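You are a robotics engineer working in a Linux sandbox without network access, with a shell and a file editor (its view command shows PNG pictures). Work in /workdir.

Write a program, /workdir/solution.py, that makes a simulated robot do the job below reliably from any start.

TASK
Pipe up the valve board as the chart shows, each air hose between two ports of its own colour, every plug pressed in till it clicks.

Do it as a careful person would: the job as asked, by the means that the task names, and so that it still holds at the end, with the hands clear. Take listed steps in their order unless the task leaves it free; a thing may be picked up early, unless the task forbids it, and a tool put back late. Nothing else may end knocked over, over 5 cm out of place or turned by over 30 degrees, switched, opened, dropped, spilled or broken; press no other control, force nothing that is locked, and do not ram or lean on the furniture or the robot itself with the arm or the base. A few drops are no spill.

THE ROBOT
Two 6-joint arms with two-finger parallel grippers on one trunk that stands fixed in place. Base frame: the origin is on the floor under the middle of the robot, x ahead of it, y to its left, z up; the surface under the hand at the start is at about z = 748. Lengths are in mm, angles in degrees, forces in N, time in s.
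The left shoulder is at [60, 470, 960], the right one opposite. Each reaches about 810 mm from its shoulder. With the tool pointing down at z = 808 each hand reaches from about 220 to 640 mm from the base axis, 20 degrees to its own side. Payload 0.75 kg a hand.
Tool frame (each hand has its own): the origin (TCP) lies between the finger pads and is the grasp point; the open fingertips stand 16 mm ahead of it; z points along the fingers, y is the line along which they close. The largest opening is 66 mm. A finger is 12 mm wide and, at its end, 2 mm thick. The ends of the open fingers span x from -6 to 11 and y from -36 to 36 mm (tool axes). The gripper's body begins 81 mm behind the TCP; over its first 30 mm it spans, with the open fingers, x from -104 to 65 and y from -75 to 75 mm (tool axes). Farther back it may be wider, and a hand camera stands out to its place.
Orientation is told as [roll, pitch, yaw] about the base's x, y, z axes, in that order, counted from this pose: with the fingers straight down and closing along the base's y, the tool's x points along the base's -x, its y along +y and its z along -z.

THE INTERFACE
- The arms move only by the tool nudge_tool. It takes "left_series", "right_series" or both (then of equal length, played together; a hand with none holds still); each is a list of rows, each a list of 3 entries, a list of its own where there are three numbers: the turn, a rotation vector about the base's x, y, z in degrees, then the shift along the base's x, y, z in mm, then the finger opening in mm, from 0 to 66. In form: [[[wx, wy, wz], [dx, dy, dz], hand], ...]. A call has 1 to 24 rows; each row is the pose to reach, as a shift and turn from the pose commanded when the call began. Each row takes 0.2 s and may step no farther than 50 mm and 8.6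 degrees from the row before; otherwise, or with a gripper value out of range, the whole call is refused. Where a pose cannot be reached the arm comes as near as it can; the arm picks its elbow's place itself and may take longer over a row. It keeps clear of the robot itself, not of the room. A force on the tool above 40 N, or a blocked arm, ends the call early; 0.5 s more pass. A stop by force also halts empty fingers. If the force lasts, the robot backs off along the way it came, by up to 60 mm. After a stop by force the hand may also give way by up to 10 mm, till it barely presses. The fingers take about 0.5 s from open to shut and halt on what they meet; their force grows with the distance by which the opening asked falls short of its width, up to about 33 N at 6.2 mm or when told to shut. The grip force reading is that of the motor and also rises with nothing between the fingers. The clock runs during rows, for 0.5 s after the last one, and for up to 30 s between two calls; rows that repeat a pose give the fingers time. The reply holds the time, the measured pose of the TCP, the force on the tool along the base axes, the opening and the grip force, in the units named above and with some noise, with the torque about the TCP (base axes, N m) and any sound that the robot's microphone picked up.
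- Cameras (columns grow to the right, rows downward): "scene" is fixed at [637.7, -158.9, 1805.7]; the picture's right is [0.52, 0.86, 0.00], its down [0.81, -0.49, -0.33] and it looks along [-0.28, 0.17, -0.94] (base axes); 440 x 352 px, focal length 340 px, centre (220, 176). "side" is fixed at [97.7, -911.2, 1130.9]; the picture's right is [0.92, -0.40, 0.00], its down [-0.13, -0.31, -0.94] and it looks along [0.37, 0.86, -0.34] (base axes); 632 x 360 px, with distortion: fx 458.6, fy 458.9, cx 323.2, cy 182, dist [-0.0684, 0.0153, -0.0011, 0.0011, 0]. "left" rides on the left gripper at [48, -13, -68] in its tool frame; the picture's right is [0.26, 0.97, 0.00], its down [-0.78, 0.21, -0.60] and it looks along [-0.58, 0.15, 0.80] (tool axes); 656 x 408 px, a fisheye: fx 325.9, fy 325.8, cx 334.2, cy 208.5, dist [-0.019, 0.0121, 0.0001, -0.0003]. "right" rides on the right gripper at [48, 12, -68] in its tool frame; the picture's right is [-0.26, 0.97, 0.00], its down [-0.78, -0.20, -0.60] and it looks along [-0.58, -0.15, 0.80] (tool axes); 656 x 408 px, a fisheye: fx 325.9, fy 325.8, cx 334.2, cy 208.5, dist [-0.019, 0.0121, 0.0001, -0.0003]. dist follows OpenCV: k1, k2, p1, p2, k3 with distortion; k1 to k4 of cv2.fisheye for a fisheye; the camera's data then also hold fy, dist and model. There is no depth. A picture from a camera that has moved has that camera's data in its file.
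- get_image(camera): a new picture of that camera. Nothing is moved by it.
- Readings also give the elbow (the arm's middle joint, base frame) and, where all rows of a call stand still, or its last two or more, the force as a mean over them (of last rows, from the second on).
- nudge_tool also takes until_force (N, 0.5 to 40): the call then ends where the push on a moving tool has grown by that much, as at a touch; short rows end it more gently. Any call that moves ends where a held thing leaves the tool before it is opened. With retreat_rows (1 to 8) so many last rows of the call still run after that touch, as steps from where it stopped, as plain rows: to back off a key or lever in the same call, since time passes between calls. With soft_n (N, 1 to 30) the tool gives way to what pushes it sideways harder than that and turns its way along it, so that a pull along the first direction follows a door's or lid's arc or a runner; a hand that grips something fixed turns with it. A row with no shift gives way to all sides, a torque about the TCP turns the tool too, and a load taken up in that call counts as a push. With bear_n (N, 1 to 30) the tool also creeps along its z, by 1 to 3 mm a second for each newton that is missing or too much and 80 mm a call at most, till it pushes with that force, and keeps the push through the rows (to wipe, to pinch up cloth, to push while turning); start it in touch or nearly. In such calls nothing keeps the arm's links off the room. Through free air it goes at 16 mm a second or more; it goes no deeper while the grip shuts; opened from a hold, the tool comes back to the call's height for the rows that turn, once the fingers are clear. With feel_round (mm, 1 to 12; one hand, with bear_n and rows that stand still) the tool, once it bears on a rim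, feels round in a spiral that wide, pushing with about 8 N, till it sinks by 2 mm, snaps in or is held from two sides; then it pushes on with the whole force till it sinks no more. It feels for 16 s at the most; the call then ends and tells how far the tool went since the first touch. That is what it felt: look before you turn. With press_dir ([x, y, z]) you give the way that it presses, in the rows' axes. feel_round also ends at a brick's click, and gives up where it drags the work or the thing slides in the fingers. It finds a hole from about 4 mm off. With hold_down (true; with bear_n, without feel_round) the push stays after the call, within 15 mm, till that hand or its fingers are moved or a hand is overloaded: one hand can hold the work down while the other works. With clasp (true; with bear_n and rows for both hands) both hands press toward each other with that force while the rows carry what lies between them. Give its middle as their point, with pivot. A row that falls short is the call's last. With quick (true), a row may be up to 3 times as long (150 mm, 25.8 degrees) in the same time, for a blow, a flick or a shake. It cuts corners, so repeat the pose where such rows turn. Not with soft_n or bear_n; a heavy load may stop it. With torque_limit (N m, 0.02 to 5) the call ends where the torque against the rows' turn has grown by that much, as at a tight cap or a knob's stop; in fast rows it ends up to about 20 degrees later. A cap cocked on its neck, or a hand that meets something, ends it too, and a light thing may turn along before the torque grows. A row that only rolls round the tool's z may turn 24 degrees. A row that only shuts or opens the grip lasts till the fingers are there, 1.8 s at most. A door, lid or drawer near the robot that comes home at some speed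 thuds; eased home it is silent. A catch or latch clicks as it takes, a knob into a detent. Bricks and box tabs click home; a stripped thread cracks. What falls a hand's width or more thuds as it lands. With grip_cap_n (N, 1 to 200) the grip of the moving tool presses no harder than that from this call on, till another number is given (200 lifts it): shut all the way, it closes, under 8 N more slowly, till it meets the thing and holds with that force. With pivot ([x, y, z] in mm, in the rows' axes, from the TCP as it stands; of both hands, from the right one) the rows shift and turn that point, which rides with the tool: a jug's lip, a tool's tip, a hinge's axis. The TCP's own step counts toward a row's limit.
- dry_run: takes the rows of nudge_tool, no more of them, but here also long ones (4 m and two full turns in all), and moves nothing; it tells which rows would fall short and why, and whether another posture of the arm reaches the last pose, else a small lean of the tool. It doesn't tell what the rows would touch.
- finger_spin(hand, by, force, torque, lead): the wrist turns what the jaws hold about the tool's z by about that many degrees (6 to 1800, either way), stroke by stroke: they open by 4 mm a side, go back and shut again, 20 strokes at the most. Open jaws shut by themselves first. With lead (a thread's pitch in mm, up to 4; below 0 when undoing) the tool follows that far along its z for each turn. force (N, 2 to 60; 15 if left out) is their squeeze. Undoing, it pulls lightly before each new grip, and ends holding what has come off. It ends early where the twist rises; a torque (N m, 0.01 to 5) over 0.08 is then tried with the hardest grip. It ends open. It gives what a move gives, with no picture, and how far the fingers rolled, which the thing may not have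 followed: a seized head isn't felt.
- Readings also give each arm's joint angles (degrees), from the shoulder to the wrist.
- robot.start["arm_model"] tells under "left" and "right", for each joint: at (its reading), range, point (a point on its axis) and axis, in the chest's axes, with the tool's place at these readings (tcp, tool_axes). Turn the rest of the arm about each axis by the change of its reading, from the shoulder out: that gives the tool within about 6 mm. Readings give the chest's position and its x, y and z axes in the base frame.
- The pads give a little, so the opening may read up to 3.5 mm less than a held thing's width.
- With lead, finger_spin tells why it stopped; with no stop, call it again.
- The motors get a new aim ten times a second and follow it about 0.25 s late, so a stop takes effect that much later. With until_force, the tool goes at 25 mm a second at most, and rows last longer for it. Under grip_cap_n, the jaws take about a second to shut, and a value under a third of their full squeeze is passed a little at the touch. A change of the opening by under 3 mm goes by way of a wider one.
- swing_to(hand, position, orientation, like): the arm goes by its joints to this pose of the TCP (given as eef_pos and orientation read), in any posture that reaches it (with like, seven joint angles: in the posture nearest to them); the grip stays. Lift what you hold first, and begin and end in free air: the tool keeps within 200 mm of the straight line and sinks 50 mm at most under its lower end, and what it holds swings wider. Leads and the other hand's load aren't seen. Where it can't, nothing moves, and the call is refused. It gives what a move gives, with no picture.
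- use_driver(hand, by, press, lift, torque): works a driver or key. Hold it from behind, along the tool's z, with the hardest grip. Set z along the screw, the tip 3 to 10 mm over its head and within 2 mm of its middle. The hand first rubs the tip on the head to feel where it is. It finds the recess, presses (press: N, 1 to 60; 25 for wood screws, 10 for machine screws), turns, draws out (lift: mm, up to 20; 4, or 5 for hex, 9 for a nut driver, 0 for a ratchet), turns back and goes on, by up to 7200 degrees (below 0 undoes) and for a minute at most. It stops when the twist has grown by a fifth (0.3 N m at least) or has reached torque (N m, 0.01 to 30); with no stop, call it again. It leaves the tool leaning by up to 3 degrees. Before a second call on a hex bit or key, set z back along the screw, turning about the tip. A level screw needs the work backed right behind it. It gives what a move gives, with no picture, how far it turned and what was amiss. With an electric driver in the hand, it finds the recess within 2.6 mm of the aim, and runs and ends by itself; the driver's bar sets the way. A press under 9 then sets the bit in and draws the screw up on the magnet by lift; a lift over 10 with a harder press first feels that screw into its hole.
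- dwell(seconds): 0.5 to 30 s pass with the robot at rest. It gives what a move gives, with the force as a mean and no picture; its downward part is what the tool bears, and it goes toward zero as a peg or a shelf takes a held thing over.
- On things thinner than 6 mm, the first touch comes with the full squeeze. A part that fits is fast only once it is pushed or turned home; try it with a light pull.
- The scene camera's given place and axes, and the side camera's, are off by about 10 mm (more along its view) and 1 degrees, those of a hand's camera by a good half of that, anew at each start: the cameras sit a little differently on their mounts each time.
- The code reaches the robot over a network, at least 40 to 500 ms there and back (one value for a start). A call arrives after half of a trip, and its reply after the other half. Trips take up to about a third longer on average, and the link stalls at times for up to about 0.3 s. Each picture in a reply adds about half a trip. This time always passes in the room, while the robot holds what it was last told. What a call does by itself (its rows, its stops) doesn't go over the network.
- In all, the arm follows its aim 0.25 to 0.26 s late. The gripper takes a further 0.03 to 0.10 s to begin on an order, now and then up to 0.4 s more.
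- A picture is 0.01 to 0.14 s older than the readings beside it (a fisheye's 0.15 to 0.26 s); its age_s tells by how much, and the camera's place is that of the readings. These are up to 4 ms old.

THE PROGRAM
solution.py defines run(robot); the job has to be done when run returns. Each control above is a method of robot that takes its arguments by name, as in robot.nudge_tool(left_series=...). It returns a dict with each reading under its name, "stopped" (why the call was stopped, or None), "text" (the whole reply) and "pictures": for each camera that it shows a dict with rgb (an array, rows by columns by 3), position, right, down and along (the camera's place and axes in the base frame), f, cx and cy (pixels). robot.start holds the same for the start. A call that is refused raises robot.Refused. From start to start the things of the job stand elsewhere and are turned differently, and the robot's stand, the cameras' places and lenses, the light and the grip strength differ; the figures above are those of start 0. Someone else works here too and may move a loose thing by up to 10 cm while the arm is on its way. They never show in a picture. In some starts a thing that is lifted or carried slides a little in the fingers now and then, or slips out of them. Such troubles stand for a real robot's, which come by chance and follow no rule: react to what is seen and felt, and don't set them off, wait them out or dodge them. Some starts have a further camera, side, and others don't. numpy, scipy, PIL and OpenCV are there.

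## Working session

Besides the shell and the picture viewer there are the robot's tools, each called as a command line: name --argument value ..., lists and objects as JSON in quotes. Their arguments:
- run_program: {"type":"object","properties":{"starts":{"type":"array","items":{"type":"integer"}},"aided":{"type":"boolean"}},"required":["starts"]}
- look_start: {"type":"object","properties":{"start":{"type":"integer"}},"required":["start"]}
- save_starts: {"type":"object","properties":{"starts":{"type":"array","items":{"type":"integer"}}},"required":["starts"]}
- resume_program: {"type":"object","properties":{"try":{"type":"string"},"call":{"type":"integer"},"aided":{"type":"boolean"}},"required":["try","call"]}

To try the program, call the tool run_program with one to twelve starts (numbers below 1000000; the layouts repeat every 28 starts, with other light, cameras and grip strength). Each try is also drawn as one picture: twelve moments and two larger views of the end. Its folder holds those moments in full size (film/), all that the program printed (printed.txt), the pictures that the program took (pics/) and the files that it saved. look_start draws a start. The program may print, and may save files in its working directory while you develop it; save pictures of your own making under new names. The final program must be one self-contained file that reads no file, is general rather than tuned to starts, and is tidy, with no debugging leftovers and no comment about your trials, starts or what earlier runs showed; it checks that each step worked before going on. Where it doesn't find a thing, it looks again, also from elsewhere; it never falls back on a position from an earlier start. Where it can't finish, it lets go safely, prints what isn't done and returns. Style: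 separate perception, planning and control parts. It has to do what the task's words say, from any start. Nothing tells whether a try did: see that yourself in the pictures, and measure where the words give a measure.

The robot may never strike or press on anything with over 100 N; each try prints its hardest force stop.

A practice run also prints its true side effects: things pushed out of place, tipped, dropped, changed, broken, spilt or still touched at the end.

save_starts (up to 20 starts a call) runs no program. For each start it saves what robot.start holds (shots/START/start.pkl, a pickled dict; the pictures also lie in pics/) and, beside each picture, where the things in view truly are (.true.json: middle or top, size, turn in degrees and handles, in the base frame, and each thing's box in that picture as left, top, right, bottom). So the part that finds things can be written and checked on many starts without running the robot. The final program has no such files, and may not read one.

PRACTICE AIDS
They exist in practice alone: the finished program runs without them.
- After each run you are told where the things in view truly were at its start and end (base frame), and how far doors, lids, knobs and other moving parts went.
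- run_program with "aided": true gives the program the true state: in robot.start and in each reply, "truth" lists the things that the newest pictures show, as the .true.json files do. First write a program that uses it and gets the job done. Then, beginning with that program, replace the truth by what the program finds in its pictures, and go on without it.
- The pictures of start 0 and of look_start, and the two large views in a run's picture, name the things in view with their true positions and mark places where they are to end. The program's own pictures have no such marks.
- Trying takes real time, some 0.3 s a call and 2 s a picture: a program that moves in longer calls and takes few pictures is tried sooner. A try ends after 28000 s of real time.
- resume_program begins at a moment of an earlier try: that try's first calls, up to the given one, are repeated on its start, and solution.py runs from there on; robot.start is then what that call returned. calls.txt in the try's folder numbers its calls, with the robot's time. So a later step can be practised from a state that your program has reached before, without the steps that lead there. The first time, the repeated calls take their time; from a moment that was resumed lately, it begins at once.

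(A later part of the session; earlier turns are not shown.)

View /workdir/tmp/o.png

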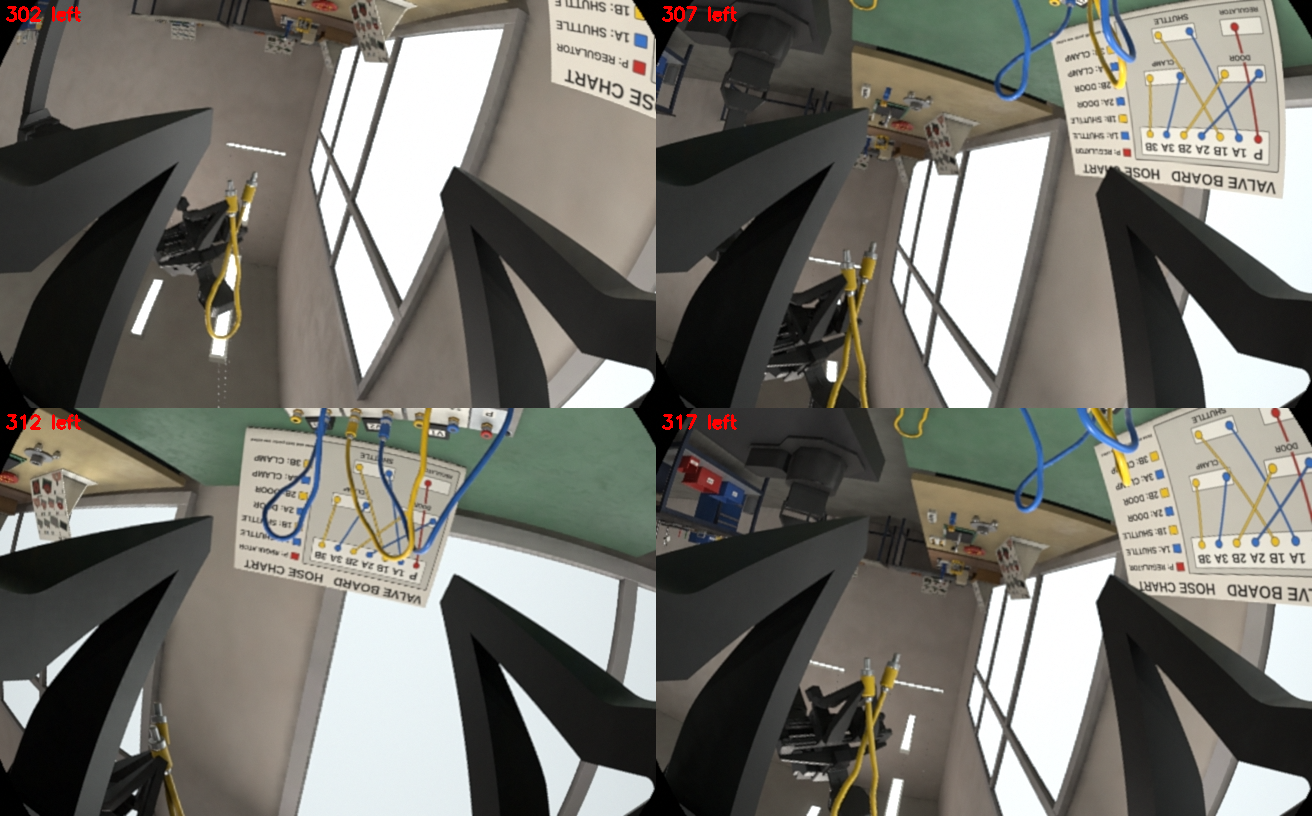

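```bash
cd /workdir && wc -l src/*.py && cp -r src old/src_018 && cat src/d_plan.py
```

```text
   217 src/a_geometry.py
   325 src/b_board.py
   399 src/c_plugs.py
   470 src/d_plan.py
   205 src/e_control.py
   478 src/f_skills.py
   273 src/g_job.py
    24 src/x_body.py
    50 src/x_dev.py
     1 src/x_exp.py
    53 src/x_press.py
  2495 total


# ======================================================================================
# Planning
# ======================================================================================

# What stands on the board, in its axes: x from, x to, y from, y to, top.
BOARD_BOXES = np.array([
    (-250, 45, -185, 185, -47), (-42, 14, -155, 155, -19), (14, 42, -135, 90, -20),
    (-131, -99, 55, 155, -19), (-121, -109, 18, 55, -28), (-131, -99, -125, -25, -19), (-121, -109, -162, -125, -28),
    (-214, -182, -85, 15, -19), (-204, -192, -122, -85, -28), (-230, -180, 88, 152, -17),
    (-212, -184, 127, 140, 13), (-208, -188, 123, 144, 13), (-204, -192, 119, 148, 13),
] + [(x - 8, x + 8, y - 8, y + 8, 0) for x, y, _ in PORTS.values()], float)
# The robot's own stand, likewise but in the base frame: its plate and the arms' feet.
STAND_BOXES = np.array([(-300, 179, -700, 700, 835), (0, 127, 415, 530, 975), (0, 127, -530, -415, 975)], float)
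GRIP_POINT = np.array([1.5, 0.0, 11.2])  # the middle of the fingers' pads
# A plug is held by its barrel, or by its tip for the other hand to take it over: where along its axis ...
BARREL_GRIP, TIP_GRIP = -1.5, 24.5
SLANT, TIP_SLANT = 55.0, 80.0  # ... and at what angle to the fingers
RELEASE_WIDTH = 22.0
STANDOFF = 50.0  # from where a hand takes its last look at what it is to grip
TETHER_SPANS = ((125, 220), (160, 205), (195, 180), (225, 150))  # from a port to its hose's free end: out and up
LONGEST_SPAN = 285.0  # between the places where a hose is held, if it is to stay slack
FINGER_SPHERES = 28
OUTWARD = {"left": 1, "right": -1}


@functools.lru_cache(maxsize=64)
def hand_spheres(side, width):
    """The gripper as spheres in the tool's frame: x, y, z and radius; the fingers' come first."""
    spheres = []
    for sign, z in itertools.product((1, -1), (14.5, 8, 0, -10, -22, -38, -55)):
        radius = 1 + 0.165 * (16 - z)
        spheres += [(x, sign * (width / 2 + radius), z, radius)
                    for x in (-2 - 0.1 * (16 - z) + radius, 8 + 0.235 * (16 - z) - radius)]
    spheres += [(0, sign * (width / 2 + 12), -70, 20) for sign in (1, -1)]
    spheres += [(x, y, -94, 16) for x in (-16, 16) for y in (-58, -30, 0, 30, 58)]
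    spheres += [(0, 0, z, 36) for z in (-125, -160, -195)]
    lens = -14 * OUTWARD[side]
    spheres += [(54, lens, -76, 16), (35, lens, -92, 10), (-80, 0, -100, 27), (-50, 0, -118, 18)]
    return np.array(spheres, float)


def placed(spheres, p, R):
    return np.c_[p + spheres[:, :3] @ R.T, spheres[:, 3]]


def box_distance(points, boxes):
    """Each point's distance from the nearest of the boxes, which stand on the table."""
    x, y, z = points.T[:, :, None]
    gaps = np.stack([np.maximum(boxes[:, 0] - x, x - boxes[:, 1]), np.maximum(boxes[:, 2] - y, y - boxes[:, 3]),
                     z - boxes[:, 4]])
    return (np.linalg.norm(np.maximum(gaps, 0), axis=0) + np.minimum(gaps.max(axis=0), 0)).min(axis=1)


def stand_gap(kinematics, q):
    """How far a hand keeps from the robot's stand, by the readings; the robot won't go nearer than that."""
    spheres = placed(hand_spheres(kinematics.side, 40), *kinematics.pose(q))
    spheres[-2, 3] += 10
    return (box_distance(spheres[:, :3], STAND_BOXES) - spheres[:, 3]).min()


def arch(link):
    """Points along the hose that stands between two ports, in the board's axes; its stiff ends have more of them."""
    a, b = (PORT_PLACE[port] + PLUG_STAND * UP for port in link)
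    angle = np.linspace(0, np.pi, 27)[:, None]
    for height in np.arange(60, 200, 4.0):
        points = a + (b - a) * (1 - np.cos(angle)) / 2 + height * np.sin(angle) * UP
        if np.linalg.norm(np.diff(points, axis=0), axis=1).sum() > HOSE_LENGTH:
            break
    return np.vstack([points] + [end + np.outer(np.linspace(-10, 10, 20), UP) for end in (a, b)])


class Room:
    """What the arms have to keep clear of."""

    def __init__(self, calibration):
        self.calibration = calibration
        self.arms = {}
        self.chart = np.array([75.0, 0, 0])
        self.seated = set()
        self.arches = {}
        self.anchor = None  # the port in which the other end of the hose in work is seated
        self.sounds = []

    def spheres(self, side, q, width):
        """An arm as spheres in the base frame, with the plug that it holds."""
        p, R = self.calibration.tool(side, q)
        hand, held = hand_spheres(side, width), self.arms[side].held
        if held is not None:
            hand = np.vstack([np.r_[held.tip - TIP_RADIUS * held.axis, TIP_RADIUS], hand])
        _, _, elbow, _, wrist, _ = self.calibration.kinematics[side].chain(q)[2]
        forearm = np.c_[np.linspace(wrist, elbow, 6)[1:], np.full(5, 38.0)]
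        return np.vstack([placed(hand, p, R), forearm])

    def gaps(self, spheres):
        """Each sphere's distance from the table, the board with its seated plugs, and the chart."""
        points = self.calibration.to_board(spheres[:, :3])
        plugs = [(x - 7, x + 7, y - 7, y + 7, PLUG_STAND) for x, y, _ in map(PORTS.get, self.seated)]
        height = points[:, 2] + PORT_HEIGHT
        x, y, _ = ((points - on_chart(self.chart, (0, 0))) @ rot(self.chart[2] * UP)).T
        before = height * np.cos(np.radians(CHART_LEAN)) - x * np.sin(np.radians(CHART_LEAN))
        chart = np.max([before - 5, np.abs(y) - CHART_WIDTH / 2 - 3, height - CHART_HEIGHT - 5], axis=0)
        return np.min([box_distance(points, np.vstack([BOARD_BOXES] + plugs)), height, chart], axis=0) - spheres[:, 3]

    def is_seated(self, plug):
        """Whether a plug that has been seen is one of those that stand in the ports."""
        return any(np.linalg.norm(plug.centre - self.calibration.port(port) - COLLAR_END * UP) < 14 for port in self.seated)

    def hose_points(self):
        return self.calibration.from_board(np.vstack(list(self.arches.values()) + [[0, 0, -1e3]]))

    def hose_gap(self, spheres):
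        return (np.linalg.norm(spheres[:, None, :3] - self.hose_points(), axis=-1).min(axis=1) - spheres[:, 3]).min()

    def crowding(self, spheres, points=None):
        """How much standing hose a hand pushes aside that comes down to this place."""
        offsets = (self.hose_points() if points is None else points)[:, None] - spheres[:, :3]
        offsets[..., 2] = np.minimum(offsets[..., 2], 0)
        depth = (spheres[:, 3] + 10 - np.linalg.norm(offsets, axis=-1)).max(axis=1)
        return np.clip(depth / 15, 0, 1).sum()

    def separation(self, postures):
        """The room between the arms in these postures; an arm without one stays where it is."""
        return apart(*(self.spheres(side, postures.get(side, arm.q), arm.width) for side, arm in self.arms.items()))

    def clearance(self, postures, hoses=False):
        """The least room that the arms have in these postures."""
        spheres = {side: self.spheres(side, postures.get(side, arm.q), arm.width) for side, arm in self.arms.items()}
        gaps = [self.gaps(spheres[side]).min() for side in postures]
        gaps += [stand_gap(self.calibration.kinematics[side], q) + 8 for side, q in postures.items()]
        if hoses:
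            gaps += [self.hose_gap(spheres[side]) for side in postures]
        return min(gaps + [apart(*spheres.values()) - 10])

    def span(self, postures):
        """How far apart the hands, or a hand and a port, hold a hose's ends; 0 if one end is free."""
        ends = [self.calibration.tool(side, postures.get(side, arm.q))[0] for side, arm in self.arms.items() if arm.held is not None]
        ends += [self.calibration.port(self.anchor)] if self.anchor else []
        return np.linalg.norm(ends[0] - ends[-1]) if ends else 0.0


def apart(a, b):
    return (np.linalg.norm(a[:, None, :3] - b[:, :3], axis=-1) - a[:, 3:] - b[:, 3]).min()


def joint_line(q0, q1, step=6.0):
    return list(np.linspace(q0, q1, int(np.abs(q1 - q0).max() / step) + 2)[1:])


def wrist_cost(q):
    """How awkward a posture is: near the wrist's singularity, or stretched, the arm is hard to steer."""
    return max(0, 30 - q[4]) ** 2 / 25 + max(0, abs(q[3]) - 100) / 6 + max(0, 25 - q[2]) / 2


def posture(calibration, side, p, R):
    """The joint readings for a pose, with the wrist bent the usual way; None if there are none."""
    return next((q for q in calibration.readings_for(side, p, R)
                 if q[4] > 14 and stand_gap(calibration.kinematics[side], q) > 14), None)


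def raised(calibration, side, q, height):
    """A posture like this one with the tool so much higher, and nearer to the shoulder if need be."""
    p, R = calibration.tool(side, q)
    back = unit(calibration.kinematics[side].pivots[1] - p)
    for lean in (0, 0.3, 0.6):
        found = posture(calibration, side, p + height * (UP + lean * back), R)
        if found is not None and np.abs(found - q).max() < 70:
            return found
    return q + np.array([0, -height / 9, 0, 0, 0, 0])


def between(calibration, side, q0, q1, share):
    """A posture so far on the way from one to another, with the tool on the straight line."""
    q, goal = q0 + share * (q1 - q0), (1 - share) * calibration.tool(side, q0)[0] + share * calibration.tool(side, q1)[0]
    for _ in range(3):
        q[:3] += np.linalg.solve(calibration.kinematics[side].jacobian(q)[:3, :3], goal - calibration.tool(side, q)[0])
    return q


def plan_route(room, goals, margin=25.0):
    """Waypoints (arms by joints) that take the arms to their goals; None if there are none.

    They keep clear of the room, of standing hoses if they can, and leave a held hose slack."""
    sides, calibration = list(goals), room.calibration
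    q0, q1 = np.array([room.arms[side].q for side in sides]), np.array(list(goals.values()))
    if room.separation(goals) < min(0, room.separation({})):
        return None

    def lifted(q, height):
        return np.array([raised(calibration, side, joints, height) for side, joints in zip(sides, q)]) if height else q

    routes, heights = [], (0, 50, 110, 200)
    starts, ends = ({height: lifted(q, height) for height in heights} for q in (q0, q1))
    for up, down in sorted(itertools.product(heights, repeat=2), key=sum):
        a, b = starts[up], ends[down]
        routes.append([a, b, q1])
        if len(sides) == 2:
            routes += [[a, a + (b - a) * share, b, q1] for share in ([[0.7], [0.1]], [[0.1], [0.7]])]
        if room.span({}):
            routes.append([a] + [np.array([between(calibration, *ends, share) for ends in zip(sides, a, b)])
                                 for share in (0.25, 0.5, 0.75)] + [b, q1])
    paths = [[dict(zip(sides, q)) for a, b in zip([q0] + route, route) for q in joint_line(a, b)] for route in routes]
    longest = max(LONGEST_SPAN, *(room.span(dict(zip(sides, q))) + 5 for q in (q0, q1)))
    options = [(route, path) for route, path in zip(routes, paths) if all(room.span(q) < longest for q in path)]

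    def passable(path, hoses):
        first, last = (room.clearance(dict(zip(sides, q)), hoses) for q in (q0, q1))
        away = (np.abs(np.array([list(q.values()) for q in path]) - end).max(axis=(1, 2)) for end in (q0, q1))
        return all(room.clearance(q, hoses) > min(margin, first - 2 + 0.3 * a, last - 2 + 0.3 * b) for q, a, b in zip(path, *away))

    def brushing(option):
        return sum(room.crowding(room.spheres(side, q[side], room.arms[side].width)) for q in option[1] for side in sides)

    clear = next((route for route, path in options if passable(path, hoses=True)), None)
    return clear or next((route for route, path in sorted(options, key=brushing) if passable(path, hoses=False)), None)


def grasp_axes(axis, approach, slant):
    """The tool's axes for a thing along this axis that lies at a slant to the fingers."""
    s, c = np.sin(np.radians(slant)), np.cos(np.radians(slant))
    x, z = s * axis - c * approach, c * axis + s * approach
    return np.column_stack([x, np.cross(z, x), z])


def square_to(axis, direction):
    return unit(direction - (direction @ axis) * axis)


def plan_grasps(room, side, centre, axis, width, slants=(SLANT,), toward=-UP, other_q=None):
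    """Ways to grip a plug at a spot of its axis, the best first: cost, approach direction and slant."""
    calibration, grasps = room.calibration, []
    other = next(arm for name, arm in room.arms.items() if name != side)
    others = room.spheres(other.side, other.q if other_q is None else other_q, other.width)
    downward = square_to(axis, np.array([0.01, 0, -1]))
    for slant, roll in itertools.product(slants, np.r_[-180:-40:10, -40:40:5, 40:180:10]):
        approach = rot(axis * roll) @ downward
        R = grasp_axes(axis, approach, slant)
        if room.gaps(placed(hand_spheres(side, width), centre - R @ GRIP_POINT, R)).min() < -5.5:
            continue
        near, far = (posture(calibration, side, centre - R @ GRIP_POINT - back * approach, R) for back in (0, STANDOFF))
        if near is None or far is None or np.abs(near - far).max() > 45:
            continue
        spheres = room.spheres(side, near, width)
        gaps = np.minimum(room.gaps(spheres), room.gaps(room.spheres(side, far, width)))
        tips, body, spacing = gaps[:FINGER_SPHERES].min(), gaps[FINGER_SPHERES:].min(), apart(spheres, others)
        if tips > -5.5 and body > 3 and spacing > 12:
            cost = wrist_cost(near) + wrist_cost(far) / 2 + room.crowding(spheres) + abs(slant - slants[0]) / 4
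            cost += max(0, 1 - tips) + 2 * max(0, -3 - tips) + max(0, 12 - body) / 3 + max(0, 40 - spacing) / 6
            cost += angle_between(approach, toward) / 12 + np.abs(far - room.arms[side].q).max() / 60
            grasps.append((cost, approach, slant))
    return sorted(grasps, key=lambda grasp: grasp[0])


def lying_grasps(room, side, plug, by_tip=False):
    return plan_grasps(room, side, grip_spot(plug, by_tip), plug.axis, 20, (TIP_SLANT, 90) if by_tip else (SLANT, 65, 45, 80))


def airy_grasps(room, side, plug, by_tip, toward, other_q=None):
    return plan_grasps(room, side, grip_spot(plug, by_tip), plug.axis, 40, (TIP_SLANT, 70) if by_tip else (SLANT,), toward, other_q)


def slant_of(held):
    return np.degrees(np.arctan2(held.axis[0], held.axis[2]))


def well_held(held, slack=0.0):
    """Whether a barrel lies between the fingers so that they can press it home."""
    along, deep = np.array([held.axis, np.cross([0, 1, 0], held.axis)]) @ (held.centre - USUAL_HOLD.centre)
    return abs(along) < 5 + slack and abs(deep - 1) < 6 + slack and abs(slant_of(held) - SLANT) < 12 + 3 * slack


def grip_spot(plug, by_tip):
    return plug.centre + (TIP_GRIP if by_tip else BARREL_GRIP) * plug.axis


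def upright(held, azimuth):
    """The tool's axes that stand a held plug on its tip, the fingers pointing toward the azimuth."""
    R = tool_axes(azimuth, 90 - slant_of(held), camera_up=False)
    return rot_between(R @ held.axis, -UP) @ R


USUAL_HOLD = Plug(None, [0, 0, -BARREL_GRIP], UP).moved(GRIP_POINT, rot([0, SLANT, 0]))


def insertion_poses(room, side, port, toward, held):
    """The azimuths from which a hand can seat a plug in a port, each with its cost and the room that it takes.

    The hand should about face the hose's other end."""
    calibration = room.calibration
    for azimuth in range(-140, 141, 10):
        R = upright(held, azimuth)
        seated, above = (posture(calibration, side, calibration.port(port) + height * UP - R @ held.tip, R)
                         for height in (-SEATED_DEPTH, 60))
        if seated is None or above is None or np.abs(seated - above).max() > 45:
            continue
        spheres = room.spheres(side, seated, RELEASE_WIDTH)[int(room.arms[side].held is not None):]
        gaps = room.gaps(spheres)
        tips, body = gaps[:FINGER_SPHERES].min(), gaps[FINGER_SPHERES:].min()
        if tips > 0 and body > 2:
            cost = wrist_cost(seated) + max(0, 4 - tips) + max(0, 12 - body) / 2 + (wrap(azimuth - toward) / 40) ** 2
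            cost += max(0, 40 - stand_gap(calibration.kinematics[side], seated)) / 4
            p, R = calibration.tool(side, seated)
            sight = np.linspace(p + R @ calibration.seat(side)[0], calibration.port(port), 7)[:-1]
            yield azimuth, cost, np.vstack([spheres, spheres - np.r_[30 * heading(azimuth), 0], np.c_[sight, np.full(len(sight), 6.0)]])


def plan_insertions(room, side, link, port, held):
    """The ways in which a hand can seat a plug in a port, the best first: cost and azimuth."""
    poses = insertion_poses(room, side, port, facing(room.calibration, side, link, port), held)
    return sorted((cost + room.crowding(spheres), azimuth) for azimuth, cost, spheres in poses)


def awkward(room, arm, link, port):
    """Whether a plug is held so that it is much harder to seat in a port than it need be."""
    actual, usual = (min(plan_insertions(room, arm.side, link, port, held), default=(200,))[0] for held in (arm.held, USUAL_HOLD))
    say('  awkward', arm.side, port, round(actual, 1), round(usual, 1), well_held(arm.held))  #DEV
    return actual > usual + 10 or not well_held(arm.held)


def entry_posture(room, side, port, azimuth, postures):
    """Where a held plug comes down behind a port, to slide in from there under the hoses that lean over it."""
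    calibration, arm, options = room.calibration, room.arms[side], []
    R = upright(arm.held, azimuth)
    for back in range(0, 81, 20):
        q = posture(calibration, side, calibration.port(port) + 32 * UP - back * heading(azimuth) - R @ arm.held.tip, R)
        if options and (q is None or np.abs(q - options[-1][1]).max() > 20 or room.clearance({**postures, side: q}) < 8
                        or room.span({**postures, side: q}) > LONGEST_SPAN):
            break
        options.append((room.crowding(room.spheres(side, q, arm.width)) - back / 30, q))
    say('  entry', [round(cost, 1) for cost, _ in options])  #DEV
    return min(options, key=lambda option: option[0])[1]


def facing(calibration, side, link, port):
    """Where a hose runs from the hand that seats it: to the other hand at first, then to its seated end."""
    if port == link[0]:
        return -90 * OUTWARD[side]
    return azimuth_of(calibration.port(link[0]) - calibration.port(port))


class Schedule:
    """Weighs the orders in which the links can be piped, and the hands for their ports, by the hoses in the way."""

    REGRIP = 8.0  # the cost of one hand seating both ends

    def __init__(self, room, links):
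        calibration, self.links, self.poses = room.calibration, links, {}
        arches = {link: calibration.from_board(arch(link)) for link in links}
        for link, end, side in itertools.product(links, (0, 1), SIDES):
            poses = insertion_poses(room, side, link[end], facing(calibration, side, link, link[end]), USUAL_HOLD)
            self.poses[link[end], side] = [(cost, {other: room.crowding(spheres, arches[other]) for other in links})
                                           for _, cost, spheres in poses]

    def port_cost(self, port, side, done):
        return min((cost + sum(map(crowding.get, done)) for cost, crowding in self.poses[port, side]), default=200)

    def hands(self, link, done):
        """The cost of piping a link after those that are done, and the best hand for each of its ports."""
        return min((self.port_cost(link[0], a, done) + self.port_cost(link[1], b, done) + self.REGRIP * (a == b), (a, b))
                   for a, b in itertools.product(SIDES, repeat=2))

    @functools.lru_cache(maxsize=None)
    def cost(self, link, done):
        """The cost of piping this link next, and all the others after it."""
        after = done | {link}
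        return self.hands(link, done)[0] + min((self.cost(other, after) for other in self.links if other not in after), default=0)


def viewing_posture(room, side, target, distance, orientations, gaze=24.0):
    """The handiest posture from which a hand's camera sees a point, so many degrees off the way its fingers point."""
    calibration = room.calibration
    spot = calibration.seat(side)[0] * [1, 0.5, 1] + distance * rot([0, -gaze, 0])[:, 2]
    options = [posture(calibration, side, target - R @ spot, R) for R in orientations]
    costs = [(wrist_cost(q) + np.abs(q - room.arms[side].q).max() / 60 + rank / 2, rank)
             for rank, q in enumerate(options) if q is not None and room.clearance({side: q}) > 12]
    return options[min(costs)[1]] if costs else None


def within_reach(calibration, side, p, R):
    """The posture for this pose, or for the nearest one toward the arm's shoulder that is handy."""
    shoulder = calibration.kinematics[side].pivots[1]
    for back in range(0, 300, 25):
        q = posture(calibration, side, p + back * unit((shoulder - p) * [1, 1, 0]), R)
        if q is not None and q[2] > 20:
            return q
    return None


def resting_posture(calibration, side):
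    return posture(calibration, side, np.array([300, OUTWARD[side] * 380, 1040.0]), tool_axes(-OUTWARD[side] * 40, 70, False))


def tip_up_posture(calibration, side, held, place, azimuth):
    """A posture from which a hose hangs steeply down, its plug's tip raised toward the azimuth."""
    for rise in (55, 40, 20):
        q = within_reach(calibration, side, np.array(place, float), tool_axes(azimuth, slant_of(held) - rise, True))
        if q is not None and wrist_cost(q) < 5:
            return q
    return None


def dangling_posture(calibration, side, held, place, azimuth):
    """A posture from which a hose droops forward, clear of the hand; and about where its free plug then hangs."""
    R = tool_axes(azimuth, 107 - slant_of(held), False)
    return within_reach(calibration, side, np.array(place, float), R), place + 92 * heading(azimuth) - 180 * UP


def presenting_posture(calibration, side, held):
    return dangling_posture(calibration, side, held, (340, OUTWARD[side] * 130, 1215), -OUTWARD[side] * 45)


def tethered_postures(room, side, port, bearings, elevations, looks):
    """Postures in which a hand holds up one end of a hose, with little slack, while the other is at a port.

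    Each comes with its cost and the hand's bearing from the port; it looks so many degrees past the port."""
    calibration, width = room.calibration, room.arms[side].width
    for bearing, (distance, height), look, elevation in itertools.product(bearings, TETHER_SPANS, looks, elevations):
        p = calibration.port(port) + distance * heading(bearing) + height * UP
        q = posture(calibration, side, p, tool_axes(bearing + 180 + look, elevation, False))
        if q is not None and q[2] > 10:
            spheres = room.spheres(side, q, width)
            if room.gaps(spheres).min() > 25:
                yield wrist_cost(q) + 2 * room.crowding(spheres) + max(0, q[4] - 70) / 10 + abs(look) / 25, bearing, q


def waiting_posture(room, side, link, azimuth, other_q):
    """Where a hand holds the second end of a hose while the first goes into its port from this azimuth.

    The hands face each other, so that the hose can't fall behind a gripper; and the way on to the second port
    is short, so that the plug hooks no standing hose."""
    calibration, arm, options = room.calibration, room.arms[side], []
    others = room.spheres(arm.other.side, other_q, arm.other.width)
    entry = calibration.port(link[1]) - [50, 0, 0]
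    for cost, bearing, q in tethered_postures(room, side, link[0], azimuth + np.arange(-75, 76, 15), (55, 35), (-25, 0, 25)):
        if apart(room.spheres(side, q, arm.width), others) > 90:
            way = np.linalg.norm((calibration.tool(side, q)[0] - entry)[:2])
            options.append((cost + ((bearing - azimuth) / 50) ** 2 + way / 35, q))
    return min(options, key=lambda option: option[0], default=(0, None))[1]


def plan_approaches(room, arm, link, port):
    """The good ways to bring a held plug to its port, the best first: the azimuth, and the postures of the holding hands."""
    calibration, limit = room.calibration, np.inf
    for cost, azimuth in plan_insertions(room, arm.side, link, port, arm.held):
        if cost > limit:
            break
        R = upright(arm.held, azimuth)
        postures = {arm.side: posture(calibration, arm.side, calibration.port(port) + 32 * UP - R @ arm.held.tip, R)}
        if arm.other.held is not None and postures[arm.side] is not None:
            postures[arm.other.side] = waiting_posture(room, arm.other.side, link, azimuth, postures[arm.side])
        if all(q is not None for q in postures.values()):
            limit = min(limit, cost + 8)
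            yield azimuth, {**postures, arm.side: entry_posture(room, arm.side, port, azimuth, postures)}


def offering_posture(room, side, port):
    """Where a hand offers the free end of a hose that is seated in a port, and the way that the other hand comes.

    The hands face each other, and the hose leaves sideways between them."""
    arm, options = room.arms[side], []
    elevation = max(90 - slant_of(arm.held), 20)
    postures = tethered_postures(room, side, port, range(105, 256, 15), [elevation], OUTWARD[side] * np.array([-30, -50, -70]))
    for cost, bearing, q in sorted(postures, key=lambda option: option[0])[:25]:
        p, R = room.calibration.tool(side, q)
        plug, toward = arm.held.moved(p, R), -R[:, 2] * [1, 1, 0]
        grasps = airy_grasps(room, arm.other.side, plug, not arm.by_tip, toward, q)
        options += [(cost + grasp_cost + max(0, 70 - angle_between(approach, heading(bearing))) / 5, q, approach)
                    for grasp_cost, approach, _ in grasps if angle_between(approach, toward) < 35]
    return min(options, key=lambda option: option[0], default=(0, None, None))[1:]
```

```bash
cd /workdir && cat src/e_control.py
```

```text
# ======================================================================================
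# Control: the arms
# ======================================================================================

class Trouble(Exception):
    """A step didn't work."""


class Unreachable(Trouble):
    """A move couldn't be planned; nothing has moved."""


class Slipped(Trouble):
    """A hand has lost what it held."""


class Arm:
    """Moves one arm to true poses, making up for its calibration and for its joints' friction and sag."""

    COMPLIANCE = np.array([0.5, 0.23, 0.25, 0.8, 0.42, 0.8])  # degrees for each N m

    def __init__(self, robot, side, room):
        self.robot, self.side, self.room, self.calibration = robot, side, room, room.calibration
        self.kinematics = self.calibration.kinematics[side]
        self.width = 66.0
        self.held = None  # the plug that it holds, in the tool's frame
        self.by_tip = False  # whether it holds that by the metal tip, leaving the barrel free
        self.friction = np.zeros((2, 6))  # what has been learnt about the joints' lag, backward and forward
        self.aim = None  # the joints' last goal, and the way that they came there
        self.read(robot.start)
        self.command = self.q.copy()
        room.arms[side] = self

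    def read(self, reply):
        self.reply = reply
        self.q = self.kinematics.measured(reply)

    def call(self, name, **arguments):
        """Calls the robot, and notes both arms' readings and what was heard."""
        try:
            reply = getattr(self.robot, name)(**arguments)
        except self.robot.Refused as refusal:
            raise Unreachable(str(refusal)) from refusal
        heard = " ".join(line for line in reply["text"].splitlines() if line.startswith("heard"))
        self.room.sounds += re.findall("snap|pop", heard)
        if name != "get_image":
            for arm in self.room.arms.values():
                arm.read(reply)
        return reply

    @property
    def pose(self):
        return self.calibration.tool(self.side, self.q)

    @property
    def opening(self):
        return self.reply[self.side + "_width"]

    @property
    def force(self):
        return np.array(self.reply[self.side + "_contact_force"])

    @property
    def other(self):
        return next(arm for arm in self.room.arms.values() if arm is not self)

    def posture(self, p, R):
        return posture(self.calibration, self.side, p, R)

    def wake(self):
        """Makes the commanded pose a known one: about the one that holds the tool where it is."""
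        self.command = self.q + np.mean(self._lag_band(self.q), axis=0)
        p, R = self.kinematics.pose(self.command)
        orientation = Rotation.from_matrix(R @ np.diag([-1.0, 1.0, -1.0])).as_euler("xyz", degrees=True)
        self.call("swing_to", hand=self.side, position=p.tolist(), orientation=orientation.tolist(),
                  like=list(self.reply[self.side + "_joint angles"]))

    def _lag_band(self, q):
        """By how much each joint's command leads its reading when it turns backward, and when forward."""
        p, R, pivots, hinges = self.kinematics.chain(q)
        loads = ((1, (pivots[1] + pivots[2]) / 2, 9.8), (2, (pivots[2] + pivots[4]) / 2, 7.8), (5, p - 110 * R[:, 2], 8.8))
        torque = np.zeros(6)
        for last, centre, weight in loads:
            torque[:last + 1] += np.sum(hinges * np.cross(centre - pivots, -UP * weight), axis=1)[:last + 1] / 1000
        sag = np.array([0, -0.155, -0.09, -0.54, -0.29, 0]) * torque - [0, 0.2, 0.055, 0, 0, 0]
        half = np.array([0, 0.09, 0.05, 0, 0, 0]) * np.abs(torque) + [0.16, 0.48, 0.275, 0.19, 0.22, 0.2]
        return np.sort([sag - half, sag + half] + self.friction, axis=0)

    def learn_friction(self):
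        """Corrects the lag by how far the joints have come to rest off their goal, after a move through free air."""
        goal, way = self.aim
        self.friction = np.clip(self.friction + 0.15 * np.clip(goal - self.q, -0.8, 0.8) * [way == -1, way == 1], -0.7, 0.7)

    def commands(self, path):
        """The commands that make the joints follow this path."""
        q, lag, commands = self.q, self.command - self.q, []
        for goal in path:
            low, high = self._lag_band(goal)
            share, lag = np.clip((goal - q) / 0.12, -1, 1), np.clip(lag, low, high)
            lag = lag + np.abs(share) * (np.where(share > 0, high, low) - lag)
            q, self.aim = goal, (goal, share)
            commands.append(q + lag)
        return commands

    def pushing(self, p, R, force, point):
        """The command that takes the tool toward a nearby pose while it pushes with this force at a point of its frame."""
        q = self.calibration.readings_for(self.side, p, R, self.q)
        jacobian, (low, high) = self.kinematics.jacobian(q), self._lag_band(q)
        torque = (np.degrees(jacobian[:3]).T @ force + jacobian[3:].T @ np.cross(R @ point, force)) / 1000
        return q + (low + high) / 2 + (high - low) / 2 * np.clip((q - self.q) / 0.1, -1, 1) + self.COMPLIANCE * torque

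    def straight(self, p, R=None, step=12.0):
        """The joint path that takes the tool straight to a true pose, so many mm to the row."""
        p0, R0 = self.pose
        turn = np.zeros(3) if R is None else rotvec(R @ R0.T)
        count = int(max(np.linalg.norm(p - p0) / step, np.linalg.norm(turn) / 5)) + 1
        path = [self.q]
        for share in np.arange(1, count + 1) / count:
            path.append(self.calibration.readings_for(self.side, p0 + share * (p - p0), rot(share * turn) @ R0, path[-1]))
            if (not self.kinematics.allows(path[-1], 1) or np.abs(path[-1] - path[-2]).max() > 25
                    or stand_gap(self.kinematics, path[-1]) < min(8, stand_gap(self.kinematics, self.q))):
                raise Unreachable(f"the {self.side} arm can't go straight there")
        return path[1:]

    def send(self, commands, width=None, hold=0):
        self.width = self.width if width is None else float(width)
        play({self: commands}, hold)

    def line(self, p, R=None, width=None, step=12.0, hold=0):
        self.send(self.commands(self.straight(p, R, step)), width, hold)

    def travel(self, q, width=None, **options):
        self.width = self.width if width is None else float(width)
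        travel({self: q}, **options)

    def grip(self, width, rows=3):
        self.send([self.command] * rows, width)

    def look(self):
        """A picture from this hand's camera, at rest."""
        camera = self.calibration.view(self.side, self.call("get_image", camera=self.side)["pictures"][self.side], self.q)
        camera.width = self.opening
        return camera


def row_count(arms, q0, q1):
    """How many rows of full length it takes the arms from one set of joint angles to the next."""
    counts = [np.abs(q1 - q0).max() / 12]
    for arm, a, b in zip(arms, q0, q1):
        (p0, R0), (p1, R1) = arm.kinematics.pose(a), arm.kinematics.pose(b)
        counts += [np.linalg.norm(p1 - p0) / 44, np.linalg.norm(rotvec(R1 @ R0.T)) / 7.8]
    return max(counts)


def play(commands, hold=0):
    """Plays the arms' joint commands as rows; raises Trouble if the robot stops or a hand loses its hold."""
    arms = list(commands)
    rows = [np.array([arm.command for arm in arms])]
    for row in np.stack(list(commands.values()), axis=1):
        rows += list(np.linspace(rows[-1], row, int(row_count(arms, rows[-1], row)) + 2)[1:])
    rows = np.array(rows[1:] + rows[-1:] * hold)
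    everyone = (arms[0], arms[0].other)
    for chunk in np.array_split(rows, -(-len(rows) // 24)):
        series = {}
        for arm, path in zip(arms, np.swapaxes(chunk, 0, 1)):
            p0, R0 = arm.kinematics.pose(arm.command)
            series[arm.side + "_series"] = [[rotvec(R @ R0.T).tolist(), (p - p0).tolist(), arm.width]
                                            for p, R in map(arm.kinematics.pose, path)]
        reply = arms[0].call("nudge_tool", **series)
        for arm, command in zip(arms, chunk[-1]):
            arm.command = command
        halted = reply["stopped"] or re.search("out of reach|commanded pose is now", reply["text"])
        for arm in everyone if halted else ():
            arm.wake()
        lost = [arm for arm in everyone if arm.held is not None and arm.opening < (2 if arm.by_tip else 8)]
        for arm in lost:
            arm.held = None
        if lost:
            raise Slipped(f"the {lost[0].side} hand lost its hold")
        if halted:
            raise Trouble(reply["stopped"] or "a move fell short")


def travel(goals, speed=0.85, hold=0):
    """Takes arms to postures together, by a planned route and gently at both ends."""
    arms = list(goals)
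    if any(q is None for q in goals.values()):
        raise Unreachable("a pose is out of reach")
    route = plan_route(arms[0].room, {arm.side: q for arm, q in goals.items()})
    if route is None:
        raise Unreachable("there is no clear way")
    corners = [np.array([arm.q for arm in arms])] + route
    fine = np.array(corners[:1] + [q for a, b in zip(corners, corners[1:]) for q in joint_line(a, b, 4.0)])
    along = np.r_[0, np.cumsum([row_count(arms, a, b) + 1e-6 for a, b in zip(fine, fine[1:])])]
    pace = np.ones(int(along[-1] / speed + 1.3) + (along[-1] > 1.5 * speed))
    pace[[0, -1]] = 0.4
    path = interp1d(along / along[-1], fine, axis=0)(np.minimum(np.cumsum(pace) / pace.sum(), 1))
    play({arm: arm.commands(path[:, k]) for k, arm in enumerate(arms)}, hold)
    for arm, q in goals.items():
        if np.linalg.norm(arm.kinematics.pose(q)[0] - arm.kinematics.pose(arm.q)[0]) > 15:
            arm.wake()
            raise Trouble(f"something holds the {arm.side} arm back")
        arm.learn_friction()
```

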